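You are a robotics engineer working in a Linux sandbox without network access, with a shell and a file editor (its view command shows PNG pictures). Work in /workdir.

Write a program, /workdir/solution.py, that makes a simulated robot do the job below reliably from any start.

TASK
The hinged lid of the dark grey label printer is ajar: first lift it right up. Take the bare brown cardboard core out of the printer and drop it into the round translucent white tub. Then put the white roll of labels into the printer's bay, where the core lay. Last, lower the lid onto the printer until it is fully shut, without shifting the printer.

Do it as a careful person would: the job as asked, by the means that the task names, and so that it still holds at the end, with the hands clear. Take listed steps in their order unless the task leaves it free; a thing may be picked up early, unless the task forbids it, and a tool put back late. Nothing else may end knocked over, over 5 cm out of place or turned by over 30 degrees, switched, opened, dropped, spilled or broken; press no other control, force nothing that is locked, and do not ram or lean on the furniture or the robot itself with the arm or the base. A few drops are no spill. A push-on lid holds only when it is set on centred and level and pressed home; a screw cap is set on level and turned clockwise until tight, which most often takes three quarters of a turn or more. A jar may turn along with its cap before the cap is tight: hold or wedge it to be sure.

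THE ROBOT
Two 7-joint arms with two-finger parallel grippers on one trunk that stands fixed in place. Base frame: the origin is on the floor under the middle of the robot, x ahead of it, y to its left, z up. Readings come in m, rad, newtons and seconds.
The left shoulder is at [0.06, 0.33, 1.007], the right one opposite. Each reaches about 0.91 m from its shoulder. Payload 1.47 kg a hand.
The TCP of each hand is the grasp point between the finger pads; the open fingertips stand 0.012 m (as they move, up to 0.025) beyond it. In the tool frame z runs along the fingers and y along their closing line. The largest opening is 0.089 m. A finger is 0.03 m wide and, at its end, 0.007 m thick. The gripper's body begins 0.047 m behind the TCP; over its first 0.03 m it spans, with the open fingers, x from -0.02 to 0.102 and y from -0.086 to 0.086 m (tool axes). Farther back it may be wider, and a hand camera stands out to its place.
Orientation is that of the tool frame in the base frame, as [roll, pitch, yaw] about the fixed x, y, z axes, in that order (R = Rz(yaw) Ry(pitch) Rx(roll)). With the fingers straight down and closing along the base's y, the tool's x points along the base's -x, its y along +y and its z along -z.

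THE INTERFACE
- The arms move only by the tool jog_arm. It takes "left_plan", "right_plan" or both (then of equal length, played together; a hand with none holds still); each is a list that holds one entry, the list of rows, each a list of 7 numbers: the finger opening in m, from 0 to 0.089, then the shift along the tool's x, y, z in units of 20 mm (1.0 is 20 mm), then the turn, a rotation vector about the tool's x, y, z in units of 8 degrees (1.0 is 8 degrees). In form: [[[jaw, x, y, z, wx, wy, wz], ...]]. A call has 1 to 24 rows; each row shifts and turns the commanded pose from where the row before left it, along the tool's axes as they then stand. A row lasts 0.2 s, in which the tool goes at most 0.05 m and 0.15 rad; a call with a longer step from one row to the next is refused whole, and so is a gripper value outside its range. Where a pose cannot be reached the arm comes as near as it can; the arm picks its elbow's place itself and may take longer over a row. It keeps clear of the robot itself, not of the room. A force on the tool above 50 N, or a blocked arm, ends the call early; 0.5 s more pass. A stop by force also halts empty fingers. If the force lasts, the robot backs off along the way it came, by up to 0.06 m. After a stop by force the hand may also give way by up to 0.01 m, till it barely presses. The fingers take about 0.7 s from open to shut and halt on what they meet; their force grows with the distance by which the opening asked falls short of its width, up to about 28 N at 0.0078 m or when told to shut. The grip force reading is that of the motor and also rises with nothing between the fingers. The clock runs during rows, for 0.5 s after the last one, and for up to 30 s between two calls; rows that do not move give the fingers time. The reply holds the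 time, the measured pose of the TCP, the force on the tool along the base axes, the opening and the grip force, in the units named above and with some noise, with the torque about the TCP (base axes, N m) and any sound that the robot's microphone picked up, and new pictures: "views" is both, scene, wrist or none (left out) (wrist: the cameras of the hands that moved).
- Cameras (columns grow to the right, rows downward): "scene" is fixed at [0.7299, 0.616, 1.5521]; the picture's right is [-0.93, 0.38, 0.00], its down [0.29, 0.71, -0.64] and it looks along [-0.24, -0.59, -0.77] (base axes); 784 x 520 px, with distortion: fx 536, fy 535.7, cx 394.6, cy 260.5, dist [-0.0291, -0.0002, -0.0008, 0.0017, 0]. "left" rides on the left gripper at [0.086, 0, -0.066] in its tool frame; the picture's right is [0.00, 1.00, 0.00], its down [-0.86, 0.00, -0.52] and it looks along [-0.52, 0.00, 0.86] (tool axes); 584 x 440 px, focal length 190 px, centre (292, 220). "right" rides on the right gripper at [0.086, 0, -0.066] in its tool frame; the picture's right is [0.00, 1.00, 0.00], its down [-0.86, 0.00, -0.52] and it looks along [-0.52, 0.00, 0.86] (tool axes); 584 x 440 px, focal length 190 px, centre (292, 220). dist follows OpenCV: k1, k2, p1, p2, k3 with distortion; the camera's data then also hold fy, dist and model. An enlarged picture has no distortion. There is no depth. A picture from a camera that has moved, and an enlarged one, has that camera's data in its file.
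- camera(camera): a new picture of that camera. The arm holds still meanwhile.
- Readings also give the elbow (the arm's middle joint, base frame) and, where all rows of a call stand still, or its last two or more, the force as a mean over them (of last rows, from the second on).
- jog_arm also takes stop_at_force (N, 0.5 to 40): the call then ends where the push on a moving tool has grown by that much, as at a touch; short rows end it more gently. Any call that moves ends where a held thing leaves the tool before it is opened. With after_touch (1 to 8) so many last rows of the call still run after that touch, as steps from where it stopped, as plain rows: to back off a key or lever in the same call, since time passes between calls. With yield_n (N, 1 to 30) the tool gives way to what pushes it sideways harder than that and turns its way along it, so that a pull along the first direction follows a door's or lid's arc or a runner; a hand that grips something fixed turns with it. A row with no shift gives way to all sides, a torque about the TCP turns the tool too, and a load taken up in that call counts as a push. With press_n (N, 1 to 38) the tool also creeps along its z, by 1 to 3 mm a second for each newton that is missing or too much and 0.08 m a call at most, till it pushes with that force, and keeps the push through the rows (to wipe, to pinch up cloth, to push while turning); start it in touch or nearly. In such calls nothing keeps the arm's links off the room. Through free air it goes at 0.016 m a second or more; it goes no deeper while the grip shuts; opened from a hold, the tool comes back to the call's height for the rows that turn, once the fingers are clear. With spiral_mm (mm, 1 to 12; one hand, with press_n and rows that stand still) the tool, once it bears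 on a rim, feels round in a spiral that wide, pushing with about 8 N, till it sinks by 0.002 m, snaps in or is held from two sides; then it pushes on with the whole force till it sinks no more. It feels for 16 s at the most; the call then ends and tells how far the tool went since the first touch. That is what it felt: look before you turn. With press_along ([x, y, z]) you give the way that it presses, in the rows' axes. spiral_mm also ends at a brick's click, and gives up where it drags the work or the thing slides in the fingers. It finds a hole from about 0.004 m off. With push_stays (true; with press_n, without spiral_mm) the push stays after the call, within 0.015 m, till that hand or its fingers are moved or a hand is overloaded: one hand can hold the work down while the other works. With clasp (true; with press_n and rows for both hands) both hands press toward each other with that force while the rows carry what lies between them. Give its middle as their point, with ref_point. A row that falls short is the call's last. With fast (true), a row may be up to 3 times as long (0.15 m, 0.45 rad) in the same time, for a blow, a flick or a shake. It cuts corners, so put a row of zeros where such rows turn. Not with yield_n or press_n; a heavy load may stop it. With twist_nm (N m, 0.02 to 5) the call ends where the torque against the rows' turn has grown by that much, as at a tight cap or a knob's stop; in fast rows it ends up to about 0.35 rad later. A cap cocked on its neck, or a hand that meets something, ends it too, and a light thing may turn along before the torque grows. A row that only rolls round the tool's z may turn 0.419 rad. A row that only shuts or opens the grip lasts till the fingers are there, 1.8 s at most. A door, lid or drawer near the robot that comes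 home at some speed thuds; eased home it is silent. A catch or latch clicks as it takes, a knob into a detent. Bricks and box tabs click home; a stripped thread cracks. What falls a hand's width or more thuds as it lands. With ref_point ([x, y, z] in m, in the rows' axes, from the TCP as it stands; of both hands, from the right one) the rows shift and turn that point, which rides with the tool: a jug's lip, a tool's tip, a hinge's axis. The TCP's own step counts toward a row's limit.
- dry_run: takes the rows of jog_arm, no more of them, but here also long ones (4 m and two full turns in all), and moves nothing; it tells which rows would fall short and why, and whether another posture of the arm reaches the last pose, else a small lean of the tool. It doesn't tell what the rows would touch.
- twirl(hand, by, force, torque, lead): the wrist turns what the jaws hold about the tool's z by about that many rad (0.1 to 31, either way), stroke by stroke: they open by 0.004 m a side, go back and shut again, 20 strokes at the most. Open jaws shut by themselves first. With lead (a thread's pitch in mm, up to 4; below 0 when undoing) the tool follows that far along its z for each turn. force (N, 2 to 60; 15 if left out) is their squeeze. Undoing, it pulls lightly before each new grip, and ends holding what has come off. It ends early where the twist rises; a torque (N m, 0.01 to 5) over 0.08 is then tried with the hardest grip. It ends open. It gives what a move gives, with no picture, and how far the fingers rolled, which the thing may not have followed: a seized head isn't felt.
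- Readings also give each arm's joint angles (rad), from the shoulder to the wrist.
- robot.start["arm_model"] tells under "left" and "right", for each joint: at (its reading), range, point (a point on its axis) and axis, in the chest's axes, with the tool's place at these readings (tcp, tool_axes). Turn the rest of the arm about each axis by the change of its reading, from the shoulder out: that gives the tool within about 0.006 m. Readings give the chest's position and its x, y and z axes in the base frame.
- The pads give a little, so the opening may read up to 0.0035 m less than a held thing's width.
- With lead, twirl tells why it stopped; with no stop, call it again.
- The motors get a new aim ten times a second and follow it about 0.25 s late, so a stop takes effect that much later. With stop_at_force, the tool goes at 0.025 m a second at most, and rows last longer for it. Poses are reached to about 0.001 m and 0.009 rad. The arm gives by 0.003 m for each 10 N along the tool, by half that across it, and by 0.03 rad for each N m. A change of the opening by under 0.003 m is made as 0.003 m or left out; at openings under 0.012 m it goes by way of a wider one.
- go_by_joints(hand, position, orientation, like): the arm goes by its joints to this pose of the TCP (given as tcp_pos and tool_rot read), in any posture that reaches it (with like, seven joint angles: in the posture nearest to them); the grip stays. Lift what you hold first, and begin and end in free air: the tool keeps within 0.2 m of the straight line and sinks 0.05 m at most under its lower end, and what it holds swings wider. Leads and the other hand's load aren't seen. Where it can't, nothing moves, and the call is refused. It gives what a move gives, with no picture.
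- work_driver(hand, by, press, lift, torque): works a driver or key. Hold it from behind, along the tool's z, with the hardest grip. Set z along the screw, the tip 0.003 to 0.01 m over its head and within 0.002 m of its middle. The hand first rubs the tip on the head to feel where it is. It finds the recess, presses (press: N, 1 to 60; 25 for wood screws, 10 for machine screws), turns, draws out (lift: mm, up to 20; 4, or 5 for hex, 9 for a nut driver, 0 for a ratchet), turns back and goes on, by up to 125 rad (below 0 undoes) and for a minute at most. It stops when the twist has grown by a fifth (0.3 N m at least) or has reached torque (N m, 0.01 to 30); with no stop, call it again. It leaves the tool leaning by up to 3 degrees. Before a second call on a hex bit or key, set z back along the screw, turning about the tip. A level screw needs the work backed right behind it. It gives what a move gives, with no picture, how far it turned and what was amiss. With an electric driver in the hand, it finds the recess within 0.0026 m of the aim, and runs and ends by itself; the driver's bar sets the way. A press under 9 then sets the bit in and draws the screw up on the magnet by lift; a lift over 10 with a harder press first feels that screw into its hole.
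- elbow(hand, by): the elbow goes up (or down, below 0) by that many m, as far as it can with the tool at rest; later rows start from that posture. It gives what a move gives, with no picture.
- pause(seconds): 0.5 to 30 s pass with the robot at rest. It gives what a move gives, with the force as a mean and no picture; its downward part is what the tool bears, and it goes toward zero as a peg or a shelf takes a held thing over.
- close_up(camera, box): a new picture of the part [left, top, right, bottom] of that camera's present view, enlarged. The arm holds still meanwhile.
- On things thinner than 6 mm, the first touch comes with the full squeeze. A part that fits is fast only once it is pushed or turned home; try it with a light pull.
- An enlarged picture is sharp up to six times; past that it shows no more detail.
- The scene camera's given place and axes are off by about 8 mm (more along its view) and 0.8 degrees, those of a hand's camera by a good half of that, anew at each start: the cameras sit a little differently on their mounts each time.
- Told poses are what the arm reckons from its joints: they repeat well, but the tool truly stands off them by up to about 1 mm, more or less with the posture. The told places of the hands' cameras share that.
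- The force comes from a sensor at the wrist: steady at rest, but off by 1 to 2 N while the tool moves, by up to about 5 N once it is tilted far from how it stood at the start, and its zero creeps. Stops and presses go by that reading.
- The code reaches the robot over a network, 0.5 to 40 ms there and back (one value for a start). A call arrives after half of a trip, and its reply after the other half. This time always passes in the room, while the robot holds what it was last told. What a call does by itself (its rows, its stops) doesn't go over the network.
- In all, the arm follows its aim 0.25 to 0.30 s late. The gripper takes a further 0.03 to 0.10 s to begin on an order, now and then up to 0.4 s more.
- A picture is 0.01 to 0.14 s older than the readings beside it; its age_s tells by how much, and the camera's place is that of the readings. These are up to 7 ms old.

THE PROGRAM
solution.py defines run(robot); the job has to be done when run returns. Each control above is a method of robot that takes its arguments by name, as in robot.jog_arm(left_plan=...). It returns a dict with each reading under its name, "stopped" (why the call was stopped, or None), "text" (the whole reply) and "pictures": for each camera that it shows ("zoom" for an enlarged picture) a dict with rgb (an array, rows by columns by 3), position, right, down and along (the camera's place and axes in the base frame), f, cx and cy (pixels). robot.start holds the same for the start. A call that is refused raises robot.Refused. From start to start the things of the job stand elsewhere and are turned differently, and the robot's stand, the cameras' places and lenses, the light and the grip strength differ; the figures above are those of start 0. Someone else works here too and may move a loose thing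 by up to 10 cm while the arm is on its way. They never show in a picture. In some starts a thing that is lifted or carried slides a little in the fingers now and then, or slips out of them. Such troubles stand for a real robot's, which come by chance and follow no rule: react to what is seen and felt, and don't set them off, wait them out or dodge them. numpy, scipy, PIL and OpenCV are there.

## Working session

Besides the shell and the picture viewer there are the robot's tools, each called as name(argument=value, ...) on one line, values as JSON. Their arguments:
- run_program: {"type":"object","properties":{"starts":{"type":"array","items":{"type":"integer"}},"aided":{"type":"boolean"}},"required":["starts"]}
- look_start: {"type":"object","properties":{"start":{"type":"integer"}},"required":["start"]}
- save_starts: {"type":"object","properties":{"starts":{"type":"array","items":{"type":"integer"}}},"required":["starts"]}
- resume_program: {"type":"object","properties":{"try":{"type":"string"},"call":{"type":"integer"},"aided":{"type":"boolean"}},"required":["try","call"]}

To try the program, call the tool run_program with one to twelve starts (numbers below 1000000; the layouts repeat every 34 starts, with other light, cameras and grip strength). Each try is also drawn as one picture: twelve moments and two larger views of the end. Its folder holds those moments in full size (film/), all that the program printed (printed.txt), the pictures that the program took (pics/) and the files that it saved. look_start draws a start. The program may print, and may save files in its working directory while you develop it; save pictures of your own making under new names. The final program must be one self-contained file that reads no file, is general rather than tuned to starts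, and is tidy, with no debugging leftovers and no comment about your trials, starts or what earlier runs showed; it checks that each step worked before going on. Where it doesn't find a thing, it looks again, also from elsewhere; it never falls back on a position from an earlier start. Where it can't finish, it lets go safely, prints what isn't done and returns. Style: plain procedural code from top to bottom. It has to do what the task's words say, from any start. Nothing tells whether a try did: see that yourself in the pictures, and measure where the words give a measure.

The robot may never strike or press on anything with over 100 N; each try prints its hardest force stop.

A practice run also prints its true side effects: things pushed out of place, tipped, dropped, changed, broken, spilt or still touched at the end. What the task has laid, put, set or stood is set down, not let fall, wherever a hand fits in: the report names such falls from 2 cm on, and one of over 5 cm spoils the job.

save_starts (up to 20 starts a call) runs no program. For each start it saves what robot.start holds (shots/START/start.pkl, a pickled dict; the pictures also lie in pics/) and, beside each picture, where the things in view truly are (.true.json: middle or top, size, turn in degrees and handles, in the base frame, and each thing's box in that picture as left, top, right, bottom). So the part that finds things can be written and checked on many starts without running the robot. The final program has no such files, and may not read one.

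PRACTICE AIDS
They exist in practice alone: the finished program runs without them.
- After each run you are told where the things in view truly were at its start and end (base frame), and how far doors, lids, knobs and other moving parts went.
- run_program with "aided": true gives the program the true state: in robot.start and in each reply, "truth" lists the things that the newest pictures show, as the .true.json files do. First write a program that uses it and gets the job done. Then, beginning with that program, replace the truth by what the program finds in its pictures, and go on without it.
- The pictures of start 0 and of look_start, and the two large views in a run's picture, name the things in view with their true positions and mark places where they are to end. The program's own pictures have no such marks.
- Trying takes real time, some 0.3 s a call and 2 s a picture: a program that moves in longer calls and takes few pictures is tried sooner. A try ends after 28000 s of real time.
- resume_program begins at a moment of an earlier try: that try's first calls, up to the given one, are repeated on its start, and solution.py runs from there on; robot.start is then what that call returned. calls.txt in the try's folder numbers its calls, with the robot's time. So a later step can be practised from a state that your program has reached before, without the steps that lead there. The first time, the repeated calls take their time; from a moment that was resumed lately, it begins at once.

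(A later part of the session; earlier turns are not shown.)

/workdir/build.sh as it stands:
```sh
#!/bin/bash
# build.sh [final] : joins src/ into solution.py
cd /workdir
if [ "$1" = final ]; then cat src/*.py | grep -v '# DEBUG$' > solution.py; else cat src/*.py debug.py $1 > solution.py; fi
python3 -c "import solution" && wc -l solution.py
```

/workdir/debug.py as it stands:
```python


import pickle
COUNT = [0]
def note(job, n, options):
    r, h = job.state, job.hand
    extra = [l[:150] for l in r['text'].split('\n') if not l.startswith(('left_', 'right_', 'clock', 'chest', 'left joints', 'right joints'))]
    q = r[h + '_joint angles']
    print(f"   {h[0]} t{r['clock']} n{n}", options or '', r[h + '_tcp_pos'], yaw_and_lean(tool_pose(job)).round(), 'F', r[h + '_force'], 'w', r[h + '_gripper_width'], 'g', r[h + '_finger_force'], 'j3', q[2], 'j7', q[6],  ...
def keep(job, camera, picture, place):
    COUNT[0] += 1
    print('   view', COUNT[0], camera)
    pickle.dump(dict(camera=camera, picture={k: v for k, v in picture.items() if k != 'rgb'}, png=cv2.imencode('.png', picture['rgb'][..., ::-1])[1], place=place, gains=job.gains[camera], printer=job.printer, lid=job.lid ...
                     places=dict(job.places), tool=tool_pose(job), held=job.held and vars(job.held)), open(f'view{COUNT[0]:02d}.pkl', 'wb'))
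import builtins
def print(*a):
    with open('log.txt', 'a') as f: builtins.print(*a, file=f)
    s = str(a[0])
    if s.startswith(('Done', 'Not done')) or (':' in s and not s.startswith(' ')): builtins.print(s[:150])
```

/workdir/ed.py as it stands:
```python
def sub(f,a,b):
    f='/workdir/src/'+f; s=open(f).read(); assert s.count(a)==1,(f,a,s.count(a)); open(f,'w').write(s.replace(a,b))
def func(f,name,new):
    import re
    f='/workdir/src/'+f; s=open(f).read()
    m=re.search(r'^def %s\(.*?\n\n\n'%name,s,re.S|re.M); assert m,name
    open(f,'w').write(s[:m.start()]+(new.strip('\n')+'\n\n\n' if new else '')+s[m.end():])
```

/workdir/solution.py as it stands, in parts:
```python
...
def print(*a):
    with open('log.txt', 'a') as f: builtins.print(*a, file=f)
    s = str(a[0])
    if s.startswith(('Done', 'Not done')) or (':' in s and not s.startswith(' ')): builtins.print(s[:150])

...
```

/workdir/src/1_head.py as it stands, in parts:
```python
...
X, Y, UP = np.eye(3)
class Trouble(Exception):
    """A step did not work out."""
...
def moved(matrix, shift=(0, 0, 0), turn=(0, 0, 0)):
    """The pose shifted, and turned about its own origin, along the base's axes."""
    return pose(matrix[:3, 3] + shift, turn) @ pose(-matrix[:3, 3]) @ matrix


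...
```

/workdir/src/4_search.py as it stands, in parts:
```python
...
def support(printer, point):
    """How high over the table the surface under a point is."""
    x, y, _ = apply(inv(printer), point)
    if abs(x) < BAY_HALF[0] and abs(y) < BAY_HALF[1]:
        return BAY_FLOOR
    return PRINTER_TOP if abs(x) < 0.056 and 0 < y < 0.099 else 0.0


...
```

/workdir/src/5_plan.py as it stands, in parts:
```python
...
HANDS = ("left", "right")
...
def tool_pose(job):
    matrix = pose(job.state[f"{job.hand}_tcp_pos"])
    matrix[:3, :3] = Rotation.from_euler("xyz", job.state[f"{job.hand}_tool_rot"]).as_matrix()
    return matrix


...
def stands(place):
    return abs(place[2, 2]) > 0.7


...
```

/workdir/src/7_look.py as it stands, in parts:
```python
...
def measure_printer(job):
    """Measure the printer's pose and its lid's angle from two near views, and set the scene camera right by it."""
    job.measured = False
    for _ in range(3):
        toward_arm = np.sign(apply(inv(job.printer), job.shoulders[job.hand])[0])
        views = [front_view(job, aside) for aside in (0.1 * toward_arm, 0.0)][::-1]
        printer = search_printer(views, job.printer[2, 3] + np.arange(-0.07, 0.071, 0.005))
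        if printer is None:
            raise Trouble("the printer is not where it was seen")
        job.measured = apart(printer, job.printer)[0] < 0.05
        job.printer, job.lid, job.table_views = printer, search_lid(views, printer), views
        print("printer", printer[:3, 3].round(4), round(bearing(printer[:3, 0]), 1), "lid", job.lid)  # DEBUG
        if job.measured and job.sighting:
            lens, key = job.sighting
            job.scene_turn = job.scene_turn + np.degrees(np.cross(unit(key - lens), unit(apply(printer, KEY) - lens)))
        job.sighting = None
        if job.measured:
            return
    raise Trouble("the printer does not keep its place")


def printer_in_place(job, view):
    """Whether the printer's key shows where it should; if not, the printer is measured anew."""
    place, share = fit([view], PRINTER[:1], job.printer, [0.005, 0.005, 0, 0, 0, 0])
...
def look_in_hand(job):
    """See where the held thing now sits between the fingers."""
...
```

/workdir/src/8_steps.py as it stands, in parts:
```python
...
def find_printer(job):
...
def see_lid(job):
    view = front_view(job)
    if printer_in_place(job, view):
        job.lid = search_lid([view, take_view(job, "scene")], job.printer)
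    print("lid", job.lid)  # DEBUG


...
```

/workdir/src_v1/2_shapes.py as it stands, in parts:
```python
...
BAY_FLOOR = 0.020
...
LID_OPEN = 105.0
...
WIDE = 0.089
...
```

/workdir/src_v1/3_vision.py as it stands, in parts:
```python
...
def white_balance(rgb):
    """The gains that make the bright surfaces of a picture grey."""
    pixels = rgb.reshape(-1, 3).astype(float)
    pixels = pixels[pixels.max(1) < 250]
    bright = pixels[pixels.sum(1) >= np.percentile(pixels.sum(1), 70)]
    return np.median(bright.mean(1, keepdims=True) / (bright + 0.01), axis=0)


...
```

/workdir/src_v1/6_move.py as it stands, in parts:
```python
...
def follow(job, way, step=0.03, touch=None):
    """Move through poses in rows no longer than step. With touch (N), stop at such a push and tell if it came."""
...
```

```bash
cd /workdir && ./build.sh final && (python3 -m pyflakes solution.py 2>&1 | head; awk 'length>120{print FILENAME":"FNR": "length}' solution.py; python3 - <<'EOF'
import ast,re
s=open('solution.py').read(); t=ast.parse(s)
names=[n.name for n in t.body if isinstance(n,(ast.FunctionDef,ast.ClassDef))]+[x.id for n in t.body if isinstance(n,ast.Assign) for tt in n.targets for x in ast.walk(tt) if isinstance(x,ast.Name)]
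print('unused',[n for n in names if len(re.findall(r'\b'+n+r'\b',s))<2]); print([l for l in s.split('\n') if 'print(' in l])
EOF
); sed -n '/^# -* taking and setting down/,$p' solution.py
```

```text
986 solution.py
python3.13: No module named pyflakes
unused ['run']
['            print(f"{step.__name__}: {trouble}")', '    print("Not done: " + ", ".join(text for _, text in steps) if steps else "Done.")']
# ---------------------------------------------------------------- taking and setting down

SQUEEZE = {"core": 0.0042, "roll": 0.008}


def close_in(job, name, plan):
    """Go over the pose that plan gives for a thing, and plan anew until a look from there finds it where it was."""
    steady = False
    for _ in range(6):
        choice, place = plan(), job.places[name]
        if choice.cost == np.inf:
            raise Trouble(f"the {job.hand} hand cannot get at the {name}")
        above = moved(choice.tool, UP * HOVER)
        distance, angle = apart(tool_pose(job), above)
        if distance < 0.015 and angle < 10 and choice.jaw == job.jaw:
            follow(job, [above])
        else:
            travel(job, above, choice.jaw)
        if steady:
            return choice
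        steady = apart(place, look_for(job, name))[0] < 0.008
    raise Trouble(f"the {name} does not keep its place")


def pick_up(job, name):
    """Take the core or the roll and lift it."""
    grip = close_in(job, name, lambda: best_grip(job, job.hand, name, job.places[name]))
    try:
        if not follow(job, [moved(grip.tool, UP * 0.006)], 0.004, touch=3):
            follow(job, [moved(grip.tool, -UP * 0.002)], 0.001, touch=3)
        if tool_pose(job)[2, 3] > grip.tool[2, 3] + 0.005:
            raise Trouble(f"the fingers met something on their way down to the {name}")
        job.held = SimpleNamespace(name=name, width=grip.width, taken_at=grip.tool,
                                   place=inv(tool_pose(job)) @ job.places[name])
        set_jaw(job, grip.width - SQUEEZE[name])
    except Trouble:
        set_jaw(job, grip.jaw)
        raise
    finally:
        follow(job, [moved(grip.tool, UP * HOVER)], 0.01)


def lay_down(job, tool):
    """Lower the held thing until it rests, which it should at about this pose, and let go."""
    if not follow(job, [moved(tool, UP * 0.008)], 0.004, touch=4):
        follow(job, [moved(tool, -UP * 0.006)], 0.001, touch=3)
    if tool_pose(job)[2, 3] > tool[2, 3] + 0.01:
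        raise Trouble(f"the {job.held.name} met something on its way down")
    let_go(job)


def let_go(job):
    set_jaw(job, give_up_held(job).width + 0.006)
    follow(job, [moved(tool_pose(job), UP * HOVER)], 0.01)


def bare_spots(job):
    """Points of the table beside the printer round which the near views show nothing but table."""
    spots = apply(job.printer, grid(np.arange(-0.2, 0.21, 0.02), np.arange(0, 0.2, 0.02), 0))
    steps = np.linspace(-0.04, 0.04, 9)
    patches = spots[:, None] + grid(steps, steps, 0)
    bare = np.zeros(len(spots), bool)
    for view in job.table_views:
        shades = sample(view["white"], project(view, patches))
        bare |= (in_sight(view, patches) & (abs(shades - np.percentile(shades, 30)) < 0.12)).all(1)
    return [spot for spot, patch in zip(spots[bare], patches[bare]) if room(job, patch + UP * 0.035) > 0.02]


def put_aside(job):
    """Lay the held thing on the table, where the arm that is nearest its goal can take it anew; else put it back."""
    held = job.held
    goal = job.places["tub"] if held.name == "core" else job.printer
    taker = min(HANDS, key=lambda hand: norm(goal[:3, 3] - job.shoulders[hand]))
    lean = -60 if stands(held.taken_at @ held.place) else yaw_and_lean(held.taken_at)[1]
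    lowest = apply(hand_pose(np.zeros(3), 0, lean, held.place[:3, 3]) @ held.place, SHAPE[held.name][0][1])[:, 2].min()
    options = [SimpleNamespace(cost=50, tool=held.taken_at)]
    for spot, yaw in itertools.product(bare_spots(job), range(0, 360, 30)):
        tool = hand_pose(spot - UP * lowest, yaw, lean, held.place[:3, 3])
        far = max(0, norm((spot - job.shoulders[taker])[:2]) - 0.64)
        cost = entry_cost(job, job.hand, tool, WIDE, 0.01) + 60 * far + 5 * apart(tool, tool_pose(job))[0]
        options.append(SimpleNamespace(cost=cost, tool=tool))
    tool = cheapest(options).tool
    travel(job, moved(tool, UP * HOVER), job.jaw)
    lay_down(job, tool)


# ---------------------------------------------------------------- the steps of the job

def lid_hand(job):
    """The hand that works the lid best."""
    poses = [lifting_pose(job, 20), *(lowering_pose(job, angle) for angle in (124, 60, 5))]
    return min(HANDS, key=lambda hand: sum(min(5, strain(job, hand, tool)) for tool in poses)
               + 20 * norm(arm_line(job, hand, poses[1])))


def find_printer(job):
    if job.printer is not None:
        rise_clear(job)
    spot_printer(job)
    hand = lid_hand(job)
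    job.hand = OTHER[hand]
    use_hand(job, hand)
    measure_printer(job)


def see_lid(job):
    view = front_view(job)
    if printer_in_place(job, view):
        job.lid = search_lid([view, take_view(job, "scene")], job.printer)


def lift_lid(job):
    """Hook the shut fingers under the lid's tab and swing it up to its stop."""
    hook, stop = lifting_pose(job, job.lid - 8), lifting_pose(job, LID_OPEN + 2.5)
    arc = [lifting_pose(job, angle) for angle in np.arange(job.lid - 4, LID_OPEN - 4, 3)]
    travel(job, hook @ pose([0, 0, -0.05]), 0.0)
    if not printer_in_place(job, take_view(job, job.hand)):
        raise Trouble("the printer has moved")
    hooked = not follow(job, [hook], 0.004, touch=4)
    if hooked and not follow(job, arc, 0.005, touch=8):
        follow(job, [stop], 0.001, touch=2.5)
    at_stop = apart(tool_pose(job), stop)[0] < 0.012
    follow(job, [tool_pose(job) @ pose([0.005 if hooked else 0, 0, -0.05])], 0.01)
    job.lid = LID_OPEN
    see_lid(job)
    if not at_stop or job.lid < LID_OPEN:
        raise Trouble("the lid is not right up")


def seat(job, name):
    """The pose of the core or the roll as it lies in the middle of the bay."""
    return job.printer @ pose(UP * (BAY_FLOOR + RADIUS[name]), Y * 90)


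def core_in_tub(job):
    return norm((look_for(job, "core") - look_for(job, "tub"))[:2, 3]) < TUB_FOOT


def drop_core(job):
    """Take the core by its ends and let it go inside the tub."""
    job.places.setdefault("core", seat(job, "core"))
    if core_in_tub(job):
        return
    costs = {hand: min(100, best_grip(job, hand, "core", job.places["core"]).cost) + 2 * (hand != job.hand)
             + min(20, best_drop(job, hand, [0, 0, 0.02], LENGTH).cost) for hand in HANDS}
    use_hand(job, min(costs, key=costs.get))
    pick_up(job, "core")
    look_in_hand(job)
    drop = close_in(job, "tub", lambda: best_drop(job, job.hand, job.held.place[:3, 3], job.held.width))
    if follow(job, [drop.tool], 0.005, touch=4):
        raise Trouble("the fingers met the tub")
    let_go(job)
    rise_clear(job)
    if not core_in_tub(job):
        raise Trouble("the core lies outside the tub")


def load_roll(job):
    """Take the roll by its ends and lay it in the middle of the bay, along the hinge."""
    roll = look_for(job, "roll")
    costs = {hand: min(100, best_grip(job, hand, "roll", roll).cost) + 2 * (hand != job.hand)
             + min(20, best_grip(job, hand, "roll", seat(job, "roll")).cost) for hand in HANDS}
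    if support(job.printer, roll[:3, 3]) == BAY_FLOOR and (min(costs.values()) >= 100 or job.tries_left < 3):
        return
    use_hand(job, min(costs, key=costs.get))
    pick_up(job, "roll")
    if job.held.width != LENGTH:
        raise Trouble("the roll has to be taken anew by its ends")
    for _ in range(3):
        grip = best_grip(job, job.hand, "roll", seat(job, "roll"))
        if grip.cost == np.inf or grip.width != LENGTH:
            raise Trouble(f"the {job.hand} arm does not reach into the bay")
        travel(job, moved(grip.tool, UP * 0.08), job.jaw)
        if printer_in_place(job, take_view(job, job.hand)):
            break
    look_in_hand(job)
    tool = hand_pose(seat(job, "roll")[:3, 3], *yaw_and_lean(grip.tool), job.held.place[:3, 3] * [1, 0, 1])
    follow(job, [moved(tool, UP * 0.07)], 0.005)
    lay_down(job, tool)
    see_lid(job)
    if support(job.printer, look_for(job, "roll")[:3, 3]) != BAY_FLOOR:
        raise Trouble("the roll does not lie in the bay")


def press_home(job):
    """Press on the lid, harder each time, until its catch clicks or it is felt to have sunk."""
    inward = -unit(arm_line(job, job.hand, tool_pose(job)) * [1, 1, 0])
    heights = []
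    for force in (6, 16, 24, 32, 40):
        # An outstretched arm shoves outward as it bears down, so it is aimed a little inward.
        follow(job, [moved(tool_pose(job), 0.045 * (0.12 * inward * bool(heights) - UP))], 0.0015, touch=force)
        heights.append(tool_pose(job)[2, 3])
        if job.latched:
            return
    job.latched = heights[-1] < heights[0] - 0.003


def shut_lid(job):
    """Draw the lid down from behind with the shut fingers, then press it home near its front edge."""
    use_hand(job, lid_hand(job))
    see_lid(job)
    if job.lid > 0:
        job.latched = False
    if not job.latched:
        arc = [lowering_pose(job, angle) for angle in np.arange(min(job.lid + 30, LID_OPEN + 19), 11, -3)]
        travel(job, arc[0] @ pose([0, 0, -0.06]), 0.0)
        if follow(job, arc, 0.006, touch=8):
            follow(job, [tool_pose(job) @ pose([0, 0, -0.04])], 0.01)
            raise Trouble("the lid met something on its way down")
        job.lid = 0.0
        press_home(job)
        see_lid(job)
    if job.lid > 0 or not job.latched:
        raise Trouble("the lid's catch has not taken")


def clear_hands(job):
    rise_clear(job)
    travel(job, beside_shoulder(job, 0.32, 0.05), WIDE)


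def attempt(job, step):
    """Try a step until it works out, each time with an empty hand and a known printer."""
    job.tries_left = 8
    while job.tries_left:
        try:
            if job.held:
                put_aside(job)
            if not job.measured:
                find_printer(job)
            step(job)
            return True
        except (Trouble, job.robot.Refused) as trouble:
            print(f"{step.__name__}: {trouble}")
            job.tries_left -= 1
    return False


def run(robot):
    start = robot.start
    job = SimpleNamespace(
        robot=robot, state=start, hand="left", jaw=WIDE, held=None, measured=False, latched=False, tries_left=0,
        shoulders={hand: np.add(start["chest position"], start["arm_model"][hand]["point"][0]) for hand in HANDS},
        senses={hand: np.sign(start["arm_model"][hand]["axis"][0][2]) for hand in HANDS},
        gains={camera: white_balance(picture["rgb"]) for camera, picture in start["pictures"].items()},
        mounts={}, scene_turn=np.zeros(3), sighting=None, table_views=[], printer=None, lid=LID_OPEN, places={})
    steps = [(lift_lid, "lift the lid"), (drop_core, "drop the core into the tub"),
             (load_roll, "put the roll into the bay"), (shut_lid, "shut the lid")]
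    while steps and attempt(job, steps[0][0]):
        steps.pop(0)
    if job.measured or job.held:
        attempt(job, clear_hands)
    print("Not done: " + ", ".join(text for _, text in steps) if steps else "Done.")
```

```bash
cd /workdir && python3 - <<'EOF'
from ed import *
sub('8_steps.py','''    for force in (6, 16, 24, 32, 40):
        # An outstretched arm shoves outward as it bears down, so it is aimed a little inward.
        follow(job, [moved(tool_pose(job), 0.045 * (0.12 * inward * bool(heights) - UP))], 0.0015, touch=force)
''','''    for force in (6, 16, 24, 32, 40):
        # An outstretched arm shoves outward as it bears down, so once in touch it is aimed a little inward.
        slant = 0.12 if heights else 0.0
        follow(job, [moved(tool_pose(job), 0.045 * (slant * inward - UP))], 0.0015, touch=force)
''')
sub('8_steps.py','''            break
    look_in_hand(job)
''','''            break
    else:
        raise Trouble("the printer does not keep its place")
    look_in_hand(job)
''')
sub('8_steps.py','''    if support(job.printer, roll[:3, 3]) == BAY_FLOOR and''','''    # A roll that has slipped into the bay is laid anew, unless the fingers cannot get at it.
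    if support(job.printer, roll[:3, 3]) == BAY_FLOOR and''')
sub('8_steps.py','''    lean = -60 if stands''','''    # A thing that stood on end is tipped so far that it comes to lie.
    lean = -60 if stands''')
sub('8_steps.py','''def find_printer(job):
''','''def find_printer(job):
    """Spot the printer from afar, park the hand that is farther from it and measure it with the other."""
''')
sub('8_steps.py','''def see_lid(job):
''','''def see_lid(job):
    """Look from the front at how the lid stands."""
''')
s=open('src/8_steps.py').read()
a=s.index('def run(robot)'); b=s.index('    steps = [(lift_lid')
open('src/8_steps.py','w').write(s[:a]+'''def new_job(robot):
    """All that the program knows as it goes."""
    start, arms = robot.start, robot.start["arm_model"]
    return SimpleNamespace(
        robot=robot,
        shoulders={hand: np.add(start["chest position"], arms[hand]["point"][0]) for hand in HANDS},
        senses={hand: np.sign(arms[hand]["axis"][0][2]) for hand in HANDS},
        gains={camera: white_balance(picture["rgb"]) for camera, picture in start["pictures"].items()},
        state=start,                    # the newest readings
        hand="left", jaw=WIDE,          # the hand at work and the opening asked of it
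        held=None,                      # what is in its fingers
        mounts={},                      # the measured poses of the hands' cameras in the tool's frame
        scene_turn=np.zeros(3),         # the correction to the scene camera's axes
        sighting=None,                  # the scene camera's line of sight to the printer's key
        table_views=[],                 # near views of the table round the printer
        printer=None, measured=False,   # the printer's pose, and whether it is known closely
        lid=LID_OPEN, latched=False,    # the lid's angle, and whether its catch has taken
        places={},                      # where the core, the roll and the tub last were
        tries_left=0)


def run(robot):
    job = new_job(robot)
'''+s[b:])
EOF
./build.sh
```

```text
1042 solution.py
```

run_program(starts=[34,69,71,73,75,76,78,80,82,83,86,87])

```text
start 34: the program ran to its end; ended at 153 s after 83 calls; force stops 0; side effects: none; picture: runs/019_start34/film.png
truly, at the start (base frame, m): printer lid middle [0.687, 0.048, 0.848], turned to 24.6 degrees (shut 0.0, open 105.0); bare label core middle [0.682, 0.054, 0.777], turned -135.0 degrees; weighing tub middle [0.53, -0.006, 0.788], turned -50.0 degrees; thin used label roll middle [0.738, 0.291, 0.766], turned -123.0 degrees; printer's roll bay top [0.682, 0.054, 0.77], turned -135.0 degrees; print key middle [0.606, 0.087, 0.826], slid to -0.0 (shut 0.0, open 0.002); label printer middle [0.657, 0.079, 0.787], turned -135.0 degrees
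truly, at the end (base frame, m): printer lid middle [0.683, 0.053, 0.828], turned to -0.0 degrees (shut 0.0, open 105.0); bare label core middle [0.529, -0.004, 0.761], turned -151.0 degrees; weighing tub middle [0.53, -0.006, 0.788], turned -50.0 degrees; thin used label roll middle [0.68, 0.055, 0.786], turned -135.0 degrees; rubber stamp middle [0.389, -0.544, 0.839], turned -135.0 degrees; ink pad middle [0.46, -0.65, 0.808], turned -135.0 degrees; print key middle [0.606, 0.087, 0.826], slid to -0.0 (shut 0.0, open 0.002); label printer middle [0.657, 0.079, 0.787], turned -135.0 degrees
truly, parts that move: printer lid turns from 0 (shut) to 105 (open) degrees: 24.6 at the start, -0 to 105 on the way, -0 at the end; print key slides from 0 (shut) to 2 (open) mm: -0 at the start, -0 to -0 on the way, -0 at the end; tare key slides from 0 (shut) to 2 (open) mm: -0 at the start, -0 to -0 on the way, -0 at the end; on/off key slides from 0 (shut) to 2 (open) mm: -0 at the start, -0 to -0 on the way, -0 at the end
Done.

start 69: the program ran to its end; ended at 161 s after 90 calls; force stops 0; side effects: none; picture: runs/019_start69/film.png
truly, at the start (base frame, m): printer lid middle [0.652, 0.013, 0.848], turned to 24.6 degrees (shut 0.0, open 105.0); bare label core middle [0.646, 0.019, 0.777], turned -135.0 degrees; weighing tub middle [0.498, -0.082, 0.788], turned 30.0 degrees; thin used label roll middle [0.694, 0.254, 0.766], turned -33.0 degrees; printer's roll bay top [0.646, 0.019, 0.77], turned -135.0 degrees; print key middle [0.571, 0.052, 0.826], slid to -0.0 (shut 0.0, open 0.002); label printer middle [0.622, 0.043, 0.787], turned -135.0 degrees
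truly, at the end (base frame, m): printer lid middle [0.647, 0.017, 0.828], turned to -0.0 degrees (shut 0.0, open 105.0); bare label core middle [0.496, -0.081, 0.761], turned -132.0 degrees; weighing tub middle [0.498, -0.082, 0.788], turned 30.0 degrees; thin used label roll middle [0.647, 0.018, 0.786], turned 45.0 degrees; rubber stamp middle [0.354, -0.58, 0.839], turned -135.0 degrees; print key middle [0.571, 0.052, 0.826], slid to -0.0 (shut 0.0, open 0.002); ink pad middle [0.424, -0.686, 0.808], turned -135.0 degrees; label printer middle [0.622, 0.043, 0.787], turned -135.0 degrees
truly, parts that move: printer lid turns from 0 (shut) to 105 (open) degrees: 24.6 at the start, -0 to 105 on the way, -0 at the end; print key slides from 0 (shut) to 2 (open) mm: -0 at the start, -0 to -0 on the way, -0 at the end; tare key slides from 0 (shut) to 2 (open) mm: -0 at the start, -0 to -0 on the way, -0 at the end; on/off key slides from 0 (shut) to 2 (open) mm: -0 at the start, -0 to -0 on the way, -0 at the end
Done.

start 71: the program ran to its end; ended at 212 s after 112 calls; force stops 0; side effects: none; picture: runs/019_start71/film.png
truly, at the start (base frame, m): printer lid middle [0.616, -0.022, 0.848], turned to 24.6 degrees (shut 0.0, open 105.0); bare label core middle [0.611, -0.017, 0.777], turned -135.0 degrees; weighing tub middle [0.399, -0.066, 0.788], turned -83.0 degrees; thin used label roll middle [0.651, 0.296, 0.766], turned -7.0 degrees; printer's roll bay top [0.611, -0.017, 0.77], turned -135.0 degrees; print key middle [0.535, 0.016, 0.826], slid to -0.0 (shut 0.0, open 0.002); label printer middle [0.586, 0.008, 0.787], turned -135.0 degrees; label printer cord middle [0.726, -0.12, 0.764]; label printer plug middle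 [0.756, -0.26, 0.771], turned -135.0 degrees
truly, at the end (base frame, m): printer lid middle [0.612, -0.018, 0.828], turned to -0.0 degrees (shut 0.0, open 105.0); bare label core middle [0.396, -0.065, 0.761], turned -130.0 degrees; weighing tub middle [0.399, -0.066, 0.788], turned -83.0 degrees; thin used label roll middle [0.611, -0.019, 0.786], turned 45.0 degrees; printer's roll bay top [0.611, -0.017, 0.77], turned -135.0 degrees; print key middle [0.535, 0.016, 0.826], slid to -0.0 (shut 0.0, open 0.002); rubber stamp middle [0.318, -0.615, 0.839], turned -135.0 degrees
truly, parts that move: printer lid turns from 0 (shut) to 105 (open) degrees: 24.6 at the start, -0 to 105 on the way, -0 at the end; print key slides from 0 (shut) to 2 (open) mm: -0 at the start, -0 to -0 on the way, -0 at the end; tare key slides from 0 (shut) to 2 (open) mm: -0 at the start, -0 to -0 on the way, -0 at the end; on/off key slides from 0 (shut) to 2 (open) mm: -0 at the start, -0 to -0 on the way, -0 at the end; right box flap turns from 90 (shut) to -12 (open) degrees: -12 at the start, -12 to -12 on the way, -12 at the end
drop_core: the core is not in the fingers
Done.

start 73: the program ran to its end; ended at 197 s after 108 calls; force stops 0; side effects: none; picture: runs/019_start73/film.png
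truly, at the start (base frame, m): printer lid middle [0.616, -0.022, 0.848], turned to 24.6 degrees (shut 0.0, open 105.0); bare label core middle [0.611, -0.017, 0.777], turned -135.0 degrees; weighing tub middle [0.622, -0.313, 0.788], turned 160.0 degrees; thin used label roll middle [0.733, 0.164, 0.766], turned -126.0 degrees; printer's roll bay top [0.611, -0.017, 0.77], turned -135.0 degrees; print key middle [0.535, 0.016, 0.826], slid to -0.0 (shut 0.0, open 0.002); label printer middle [0.586, 0.008, 0.787], turned -135.0 degrees
truly, at the end (base frame, m): printer lid middle [0.612, -0.018, 0.828], turned to -0.0 degrees (shut 0.0, open 105.0); bare label core middle [0.622, -0.313, 0.761], turned -168.0 degrees; weighing tub middle [0.622, -0.313, 0.788], turned 160.0 degrees; thin used label roll middle [0.611, -0.017, 0.786], turned -135.0 degrees; printer's roll bay top [0.611, -0.017, 0.77], turned -135.0 degrees; rubber stamp middle [0.318, -0.615, 0.839], turned -135.0 degrees; print key middle [0.535, 0.016, 0.826], slid to -0.0 (shut 0.0, open 0.002); ink pad middle [0.389, -0.721, 0.808], turned -135.0 degrees; label printer middle [0.586, 0.008, 0.787], turned -135.0 degrees
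truly, parts that move: printer lid turns from 0 (shut) to 105 (open) degrees: 24.6 at the start, -0 to 105 on the way, -0 at the end; print key slides from 0 (shut) to 2 (open) mm: -0 at the start, -0 to -0 on the way, -0 at the end; tare key slides from 0 (shut) to 2 (open) mm: -0 at the start, -0 to -0 on the way, -0 at the end; on/off key slides from 0 (shut) to 2 (open) mm: -0 at the start, -0 to -0 on the way, -0 at the end
Done.

start 75: the program ran to its end; ended at 206 s after 109 calls; force stops 0; side effects: none; picture: runs/019_start75/film.png
truly, at the start (base frame, m): printer lid middle [0.616, -0.022, 0.848], turned to 24.6 degrees (shut 0.0, open 105.0); bare label core middle [0.611, -0.017, 0.777], turned -135.0 degrees; weighing tub middle [0.39, -0.02, 0.788], turned -132.0 degrees; thin used label roll middle [0.723, 0.345, 0.766], turned 153.0 degrees; printer's roll bay top [0.611, -0.017, 0.77], turned -135.0 degrees; print key middle [0.535, 0.016, 0.826], slid to -0.0 (shut 0.0, open 0.002); label printer middle [0.586, 0.008, 0.787], turned -135.0 degrees
truly, at the end (base frame, m): printer lid middle [0.612, -0.018, 0.828], turned to -0.0 degrees (shut 0.0, open 105.0); bare label core middle [0.388, -0.02, 0.761], turned -130.0 degrees; weighing tub middle [0.39, -0.02, 0.788], turned -132.0 degrees; thin used label roll middle [0.613, -0.019, 0.786], turned -134.0 degrees; printer's roll bay top [0.611, -0.017, 0.77], turned -135.0 degrees; print key middle [0.535, 0.016, 0.826], slid to -0.0 (shut 0.0, open 0.002); rubber stamp middle [0.318, -0.615, 0.839], turned -135.0 degrees
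truly, parts that move: printer lid turns from 0 (shut) to 105 (open) degrees: 24.6 at the start, -0 to 105 on the way, -0 at the end; print key slides from 0 (shut) to 2 (open) mm: -0 at the start, -0 to -0 on the way, -0 at the end; tare key slides from 0 (shut) to 2 (open) mm: -0 at the start, -0 to -0 on the way, -0 at the end; on/off key slides from 0 (shut) to 2 (open) mm: -0 at the start, -0 to -0 on the way, -0 at the end; right box flap turns from 90 (shut) to -12 (open) degrees: -12 at the start, -12 to -12 on the way, -12 at the end; front box flap turns from 90 (shut) to -12 (open) degrees: -12 at the start, -12 to -12 on the way, -12 at the end
load_roll: the roll is not in the fingers
Done.

start 76: the program ran to its end; ended at 168 s after 93 calls; force stops 0; side effects: none; picture: runs/019_start76/film.png
truly, at the start (base frame, m): printer lid middle [0.687, -0.022, 0.848], turned to 24.6 degrees (shut 0.0, open 105.0); bare label core middle [0.682, -0.017, 0.777], turned -135.0 degrees; weighing tub middle [0.473, -0.083, 0.788], turned 169.0 degrees; thin used label roll middle [0.645, 0.157, 0.766], turned -61.0 degrees; printer's roll bay top [0.682, -0.017, 0.77], turned -135.0 degrees; print key middle [0.606, 0.016, 0.826], slid to -0.0 (shut 0.0, open 0.002); label printer middle [0.657, 0.008, 0.787], turned -135.0 degrees
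truly, at the end (base frame, m): printer lid middle [0.683, -0.018, 0.828], turned to -0.0 degrees (shut 0.0, open 105.0); bare label core middle [0.471, -0.082, 0.761], turned -131.0 degrees; weighing tub middle [0.473, -0.083, 0.788], turned 169.0 degrees; thin used label roll middle [0.68, -0.016, 0.786], turned 45.0 degrees; rubber stamp middle [0.389, -0.615, 0.839], turned -135.0 degrees; ink pad middle [0.46, -0.721, 0.808], turned -135.0 degrees; print key middle [0.606, 0.016, 0.826], slid to -0.0 (shut 0.0, open 0.002)
truly, parts that move: printer lid turns from 0 (shut) to 105 (open) degrees: 24.6 at the start, -0 to 105 on the way, -0 at the end; print key slides from 0 (shut) to 2 (open) mm: -0 at the start, -0 to -0 on the way, -0 at the end; tare key slides from 0 (shut) to 2 (open) mm: -0 at the start, -0 to -0 on the way, -0 at the end; on/off key slides from 0 (shut) to 2 (open) mm: -0 at the start, -0 to -0 on the way, -0 at the end
Done.

start 78: the program ran to its end; ended at 232 s after 133 calls; force stops 0; side effects: none; picture: runs/019_start78/film.png
truly, at the start (base frame, m): printer lid middle [0.652, 0.013, 0.848], turned to 24.6 degrees (shut 0.0, open 105.0); bare label core middle [0.646, 0.019, 0.777], turned -135.0 degrees; weighing tub middle [0.561, -0.152, 0.788], turned -45.0 degrees; thin used label roll middle [0.674, 0.326, 0.766], turned 125.0 degrees; printer's roll bay top [0.646, 0.019, 0.77], turned -135.0 degrees; print key middle [0.571, 0.052, 0.826], slid to -0.0 (shut 0.0, open 0.002); label printer middle [0.622, 0.043, 0.787], turned -135.0 degrees
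truly, at the end (base frame, m): printer lid middle [0.647, 0.017, 0.828], turned to -0.0 degrees (shut 0.0, open 105.0); bare label core middle [0.559, -0.15, 0.761], turned -148.0 degrees; weighing tub middle [0.561, -0.152, 0.788], turned -45.0 degrees; thin used label roll middle [0.646, 0.02, 0.786], turned -135.0 degrees; printer's roll bay top [0.646, 0.019, 0.77], turned -135.0 degrees; rubber stamp middle [0.354, -0.58, 0.839], turned -135.0 degrees; print key middle [0.571, 0.052, 0.826], slid to -0.0 (shut 0.0, open 0.002); ink pad middle [0.424, -0.686, 0.808], turned -135.0 degrees; label printer middle [0.622, 0.043, 0.787], turned -135.0 degrees
truly, parts that move: printer lid turns from 0 (shut) to 105 (open) degrees: 24.6 at the start, -0 to 105 on the way, -0 at the end; print key slides from 0 (shut) to 2 (open) mm: -0 at the start, -0 to -0 on the way, -0 at the end; tare key slides from 0 (shut) to 2 (open) mm: -0 at the start, -0 to -0 on the way, -0 at the end; on/off key slides from 0 (shut) to 2 (open) mm: -0 at the start, -0 to -0 on the way, -0 at the end
drop_core: the core is not in the fingers
load_roll: the roll is nowhere to be seen
Done.

start 80: the program ran to its end; ended at 170 s after 94 calls; force stops 0; side effects: none; picture: runs/019_start80/film.png
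truly, at the start (base frame, m): printer lid middle [0.652, 0.013, 0.848], turned to 24.6 degrees (shut 0.0, open 105.0); bare label core middle [0.646, 0.018, 0.777], turned -135.0 degrees; weighing tub middle [0.533, -0.078, 0.788], turned 35.0 degrees; thin used label roll middle [0.776, 0.117, 0.766], turned -104.0 degrees; printer's roll bay top [0.646, 0.018, 0.77], turned -135.0 degrees; print key middle [0.571, 0.052, 0.826], slid to -0.0 (shut 0.0, open 0.002); label printer middle [0.622, 0.043, 0.787], turned -135.0 degrees
truly, at the end (base frame, m): printer lid middle [0.647, 0.017, 0.828], turned to -0.0 degrees (shut 0.0, open 105.0); bare label core middle [0.531, -0.077, 0.761], turned -128.0 degrees; weighing tub middle [0.533, -0.078, 0.788], turned 35.0 degrees; thin used label roll middle [0.648, 0.019, 0.786], turned 45.0 degrees; rubber stamp middle [0.354, -0.58, 0.839], turned -135.0 degrees; print key middle [0.571, 0.052, 0.826], slid to -0.0 (shut 0.0, open 0.002); ink pad middle [0.424, -0.686, 0.808], turned -135.0 degrees; label printer middle [0.622, 0.043, 0.787], turned -135.0 degrees
truly, parts that move: printer lid turns from 0 (shut) to 105 (open) degrees: 24.6 at the start, -0 to 105 on the way, -0 at the end; print key slides from 0 (shut) to 2 (open) mm: -0 at the start, -0 to -0 on the way, -0 at the end; tare key slides from 0 (shut) to 2 (open) mm: -0 at the start, -0 to -0 on the way, -0 at the end; on/off key slides from 0 (shut) to 2 (open) mm: -0 at the start, -0 to -0 on the way, -0 at the end
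Done.

start 82: the program ran to its end; ended at 178 s after 97 calls; force stops 0; side effects: none; picture: runs/019_start82/film.png
truly, at the start (base frame, m): printer lid middle [0.652, 0.013, 0.848], turned to 24.6 degrees (shut 0.0, open 105.0); bare label core middle [0.646, 0.019, 0.777], turned -135.0 degrees; weighing tub middle [0.66, -0.254, 0.788], turned 105.0 degrees; thin used label roll middle [0.769, 0.109, 0.766], turned -70.0 degrees; printer's roll bay top [0.646, 0.019, 0.77], turned -135.0 degrees; print key middle [0.571, 0.052, 0.826], slid to -0.0 (shut 0.0, open 0.002); label printer middle [0.622, 0.043, 0.787], turned -135.0 degrees
truly, at the end (base frame, m): printer lid middle [0.647, 0.017, 0.828], turned to -0.0 degrees (shut 0.0, open 105.0); bare label core middle [0.66, -0.254, 0.761], turned -170.0 degrees; weighing tub middle [0.66, -0.254, 0.788], turned 105.0 degrees; thin used label roll middle [0.647, 0.017, 0.786], turned 45.0 degrees; printer's roll bay top [0.646, 0.019, 0.77], turned -135.0 degrees; rubber stamp middle [0.354, -0.58, 0.839], turned -135.0 degrees; print key middle [0.571, 0.052, 0.826], slid to -0.0 (shut 0.0, open 0.002); ink pad middle [0.424, -0.686, 0.808], turned -135.0 degrees; label printer middle [0.622, 0.043, 0.787], turned -135.0 degrees
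truly, parts that move: printer lid turns from 0 (shut) to 105 (open) degrees: 24.6 at the start, -0 to 105 on the way, -0 at the end; print key slides from 0 (shut) to 2 (open) mm: -0 at the start, -0 to -0 on the way, -0 at the end; tare key slides from 0 (shut) to 2 (open) mm: -0 at the start, -0 to -0 on the way, -0 at the end; on/off key slides from 0 (shut) to 2 (open) mm: -0 at the start, -0 to -0 on the way, -0 at the end
Done.

start 83: the program ran to its end; ended at 157 s after 85 calls; force stops 0; side effects: none; picture: runs/019_start83/film.png
truly, at the start (base frame, m): printer lid middle [0.652, -0.058, 0.848], turned to 24.6 degrees (shut 0.0, open 105.0); bare label core middle [0.646, -0.052, 0.777], turned -135.0 degrees; weighing tub middle [0.643, -0.313, 0.788], turned -93.0 degrees; thin used label roll middle [0.597, 0.141, 0.766], turned -22.0 degrees; printer's roll bay top [0.646, -0.052, 0.77], turned -135.0 degrees; print key middle [0.571, -0.019, 0.826], slid to -0.0 (shut 0.0, open 0.002); label printer middle [0.622, -0.027, 0.787], turned -135.0 degrees
truly, at the end (base frame, m): printer lid middle [0.647, -0.053, 0.828], turned to -0.0 degrees (shut 0.0, open 105.0); bare label core middle [0.641, -0.312, 0.761], turned -149.0 degrees; weighing tub middle [0.643, -0.313, 0.788], turned -93.0 degrees; thin used label roll middle [0.646, -0.052, 0.786], turned 45.0 degrees; printer's roll bay top [0.646, -0.052, 0.77], turned -135.0 degrees; print key middle [0.571, -0.019, 0.826], slid to -0.0 (shut 0.0, open 0.002); rubber stamp middle [0.354, -0.65, 0.839], turned -135.0 degrees
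truly, parts that move: printer lid turns from 0 (shut) to 105 (open) degrees: 24.6 at the start, -0 to 105 on the way, -0 at the end; print key slides from 0 (shut) to 2 (open) mm: -0 at the start, -0 to -0 on the way, -0 at the end; tare key slides from 0 (shut) to 2 (open) mm: -0 at the start, -0 to -0 on the way, -0 at the end; on/off key slides from 0 (shut) to 2 (open) mm: -0 at the start, -0 to -0 on the way, -0 at the end
Done.

start 86: the program ran to its end; ended at 181 s after 98 calls; force stops 0; side effects: none; picture: runs/019_start86/film.png
truly, at the start (base frame, m): printer lid middle [0.652, -0.058, 0.848], turned to 24.6 degrees (shut 0.0, open 105.0); bare label core middle [0.646, -0.052, 0.777], turned -135.0 degrees; weighing tub middle [0.581, -0.206, 0.788], turned 130.0 degrees; thin used label roll middle [0.814, 0.07, 0.766], turned 55.0 degrees; printer's roll bay top [0.646, -0.052, 0.77], turned -135.0 degrees; print key middle [0.571, -0.019, 0.826], slid to -0.0 (shut 0.0, open 0.002); label printer middle [0.622, -0.027, 0.787], turned -135.0 degrees
truly, at the end (base frame, m): printer lid middle [0.647, -0.053, 0.828], turned to -0.0 degrees (shut 0.0, open 105.0); bare label core middle [0.58, -0.203, 0.761], turned -150.0 degrees; weighing tub middle [0.581, -0.206, 0.788], turned 130.0 degrees; thin used label roll middle [0.648, -0.053, 0.786], turned 45.0 degrees; printer's roll bay top [0.646, -0.052, 0.77], turned -135.0 degrees; print key middle [0.571, -0.019, 0.826], slid to -0.0 (shut 0.0, open 0.002); rubber stamp middle [0.354, -0.65, 0.839], turned -135.0 degrees
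truly, parts that move: printer lid turns from 0 (shut) to 105 (open) degrees: 24.6 at the start, -0 to 105 on the way, -0 at the end; print key slides from 0 (shut) to 2 (open) mm: -0 at the start, -0 to -0 on the way, -0 at the end; tare key slides from 0 (shut) to 2 (open) mm: -0 at the start, -0 to -0 on the way, -0 at the end; on/off key slides from 0 (shut) to 2 (open) mm: -0 at the start, -0 to -0 on the way, -0 at the end
Done.

start 87: the program ran to its end; ended at 153 s after 82 calls; force stops 0; side effects: none; picture: runs/019_start87/film.png
truly, at the start (base frame, m): printer lid middle [0.687, 0.048, 0.848], turned to 24.6 degrees (shut 0.0, open 105.0); bare label core middle [0.682, 0.054, 0.777], turned -135.0 degrees; weighing tub middle [0.5, -0.006, 0.788], turned -114.0 degrees; thin used label roll middle [0.725, 0.187, 0.766], turned -76.0 degrees; printer's roll bay top [0.682, 0.054, 0.77], turned -135.0 degrees; print key middle [0.606, 0.087, 0.826], slid to -0.0 (shut 0.0, open 0.002); label printer middle [0.657, 0.078, 0.787], turned -135.0 degrees
truly, at the end (base frame, m): printer lid middle [0.683, 0.053, 0.828], turned to -0.0 degrees (shut 0.0, open 105.0); bare label core middle [0.499, -0.005, 0.761], turned -151.0 degrees; weighing tub middle [0.5, -0.006, 0.788], turned -114.0 degrees; rubber stamp middle [0.389, -0.544, 0.839], turned -135.0 degrees; ink pad middle [0.459, -0.65, 0.808], turned -135.0 degrees; print key middle [0.606, 0.087, 0.826], slid to -0.0 (shut 0.0, open 0.002); label printer middle [0.657, 0.078, 0.787], turned -135.0 degrees
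truly, parts that move: printer lid turns from 0 (shut) to 105 (open) degrees: 24.6 at the start, -0 to 105 on the way, -0 at the end; print key slides from 0 (shut) to 2 (open) mm: -0 at the start, -0 to -0 on the way, -0 at the end; tare key slides from 0 (shut) to 2 (open) mm: -0 at the start, -0 to -0 on the way, -0 at the end; on/off key slides from 0 (shut) to 2 (open) mm: -0 at the start, -0 to -0 on the way, -0 at the end
Done.
```

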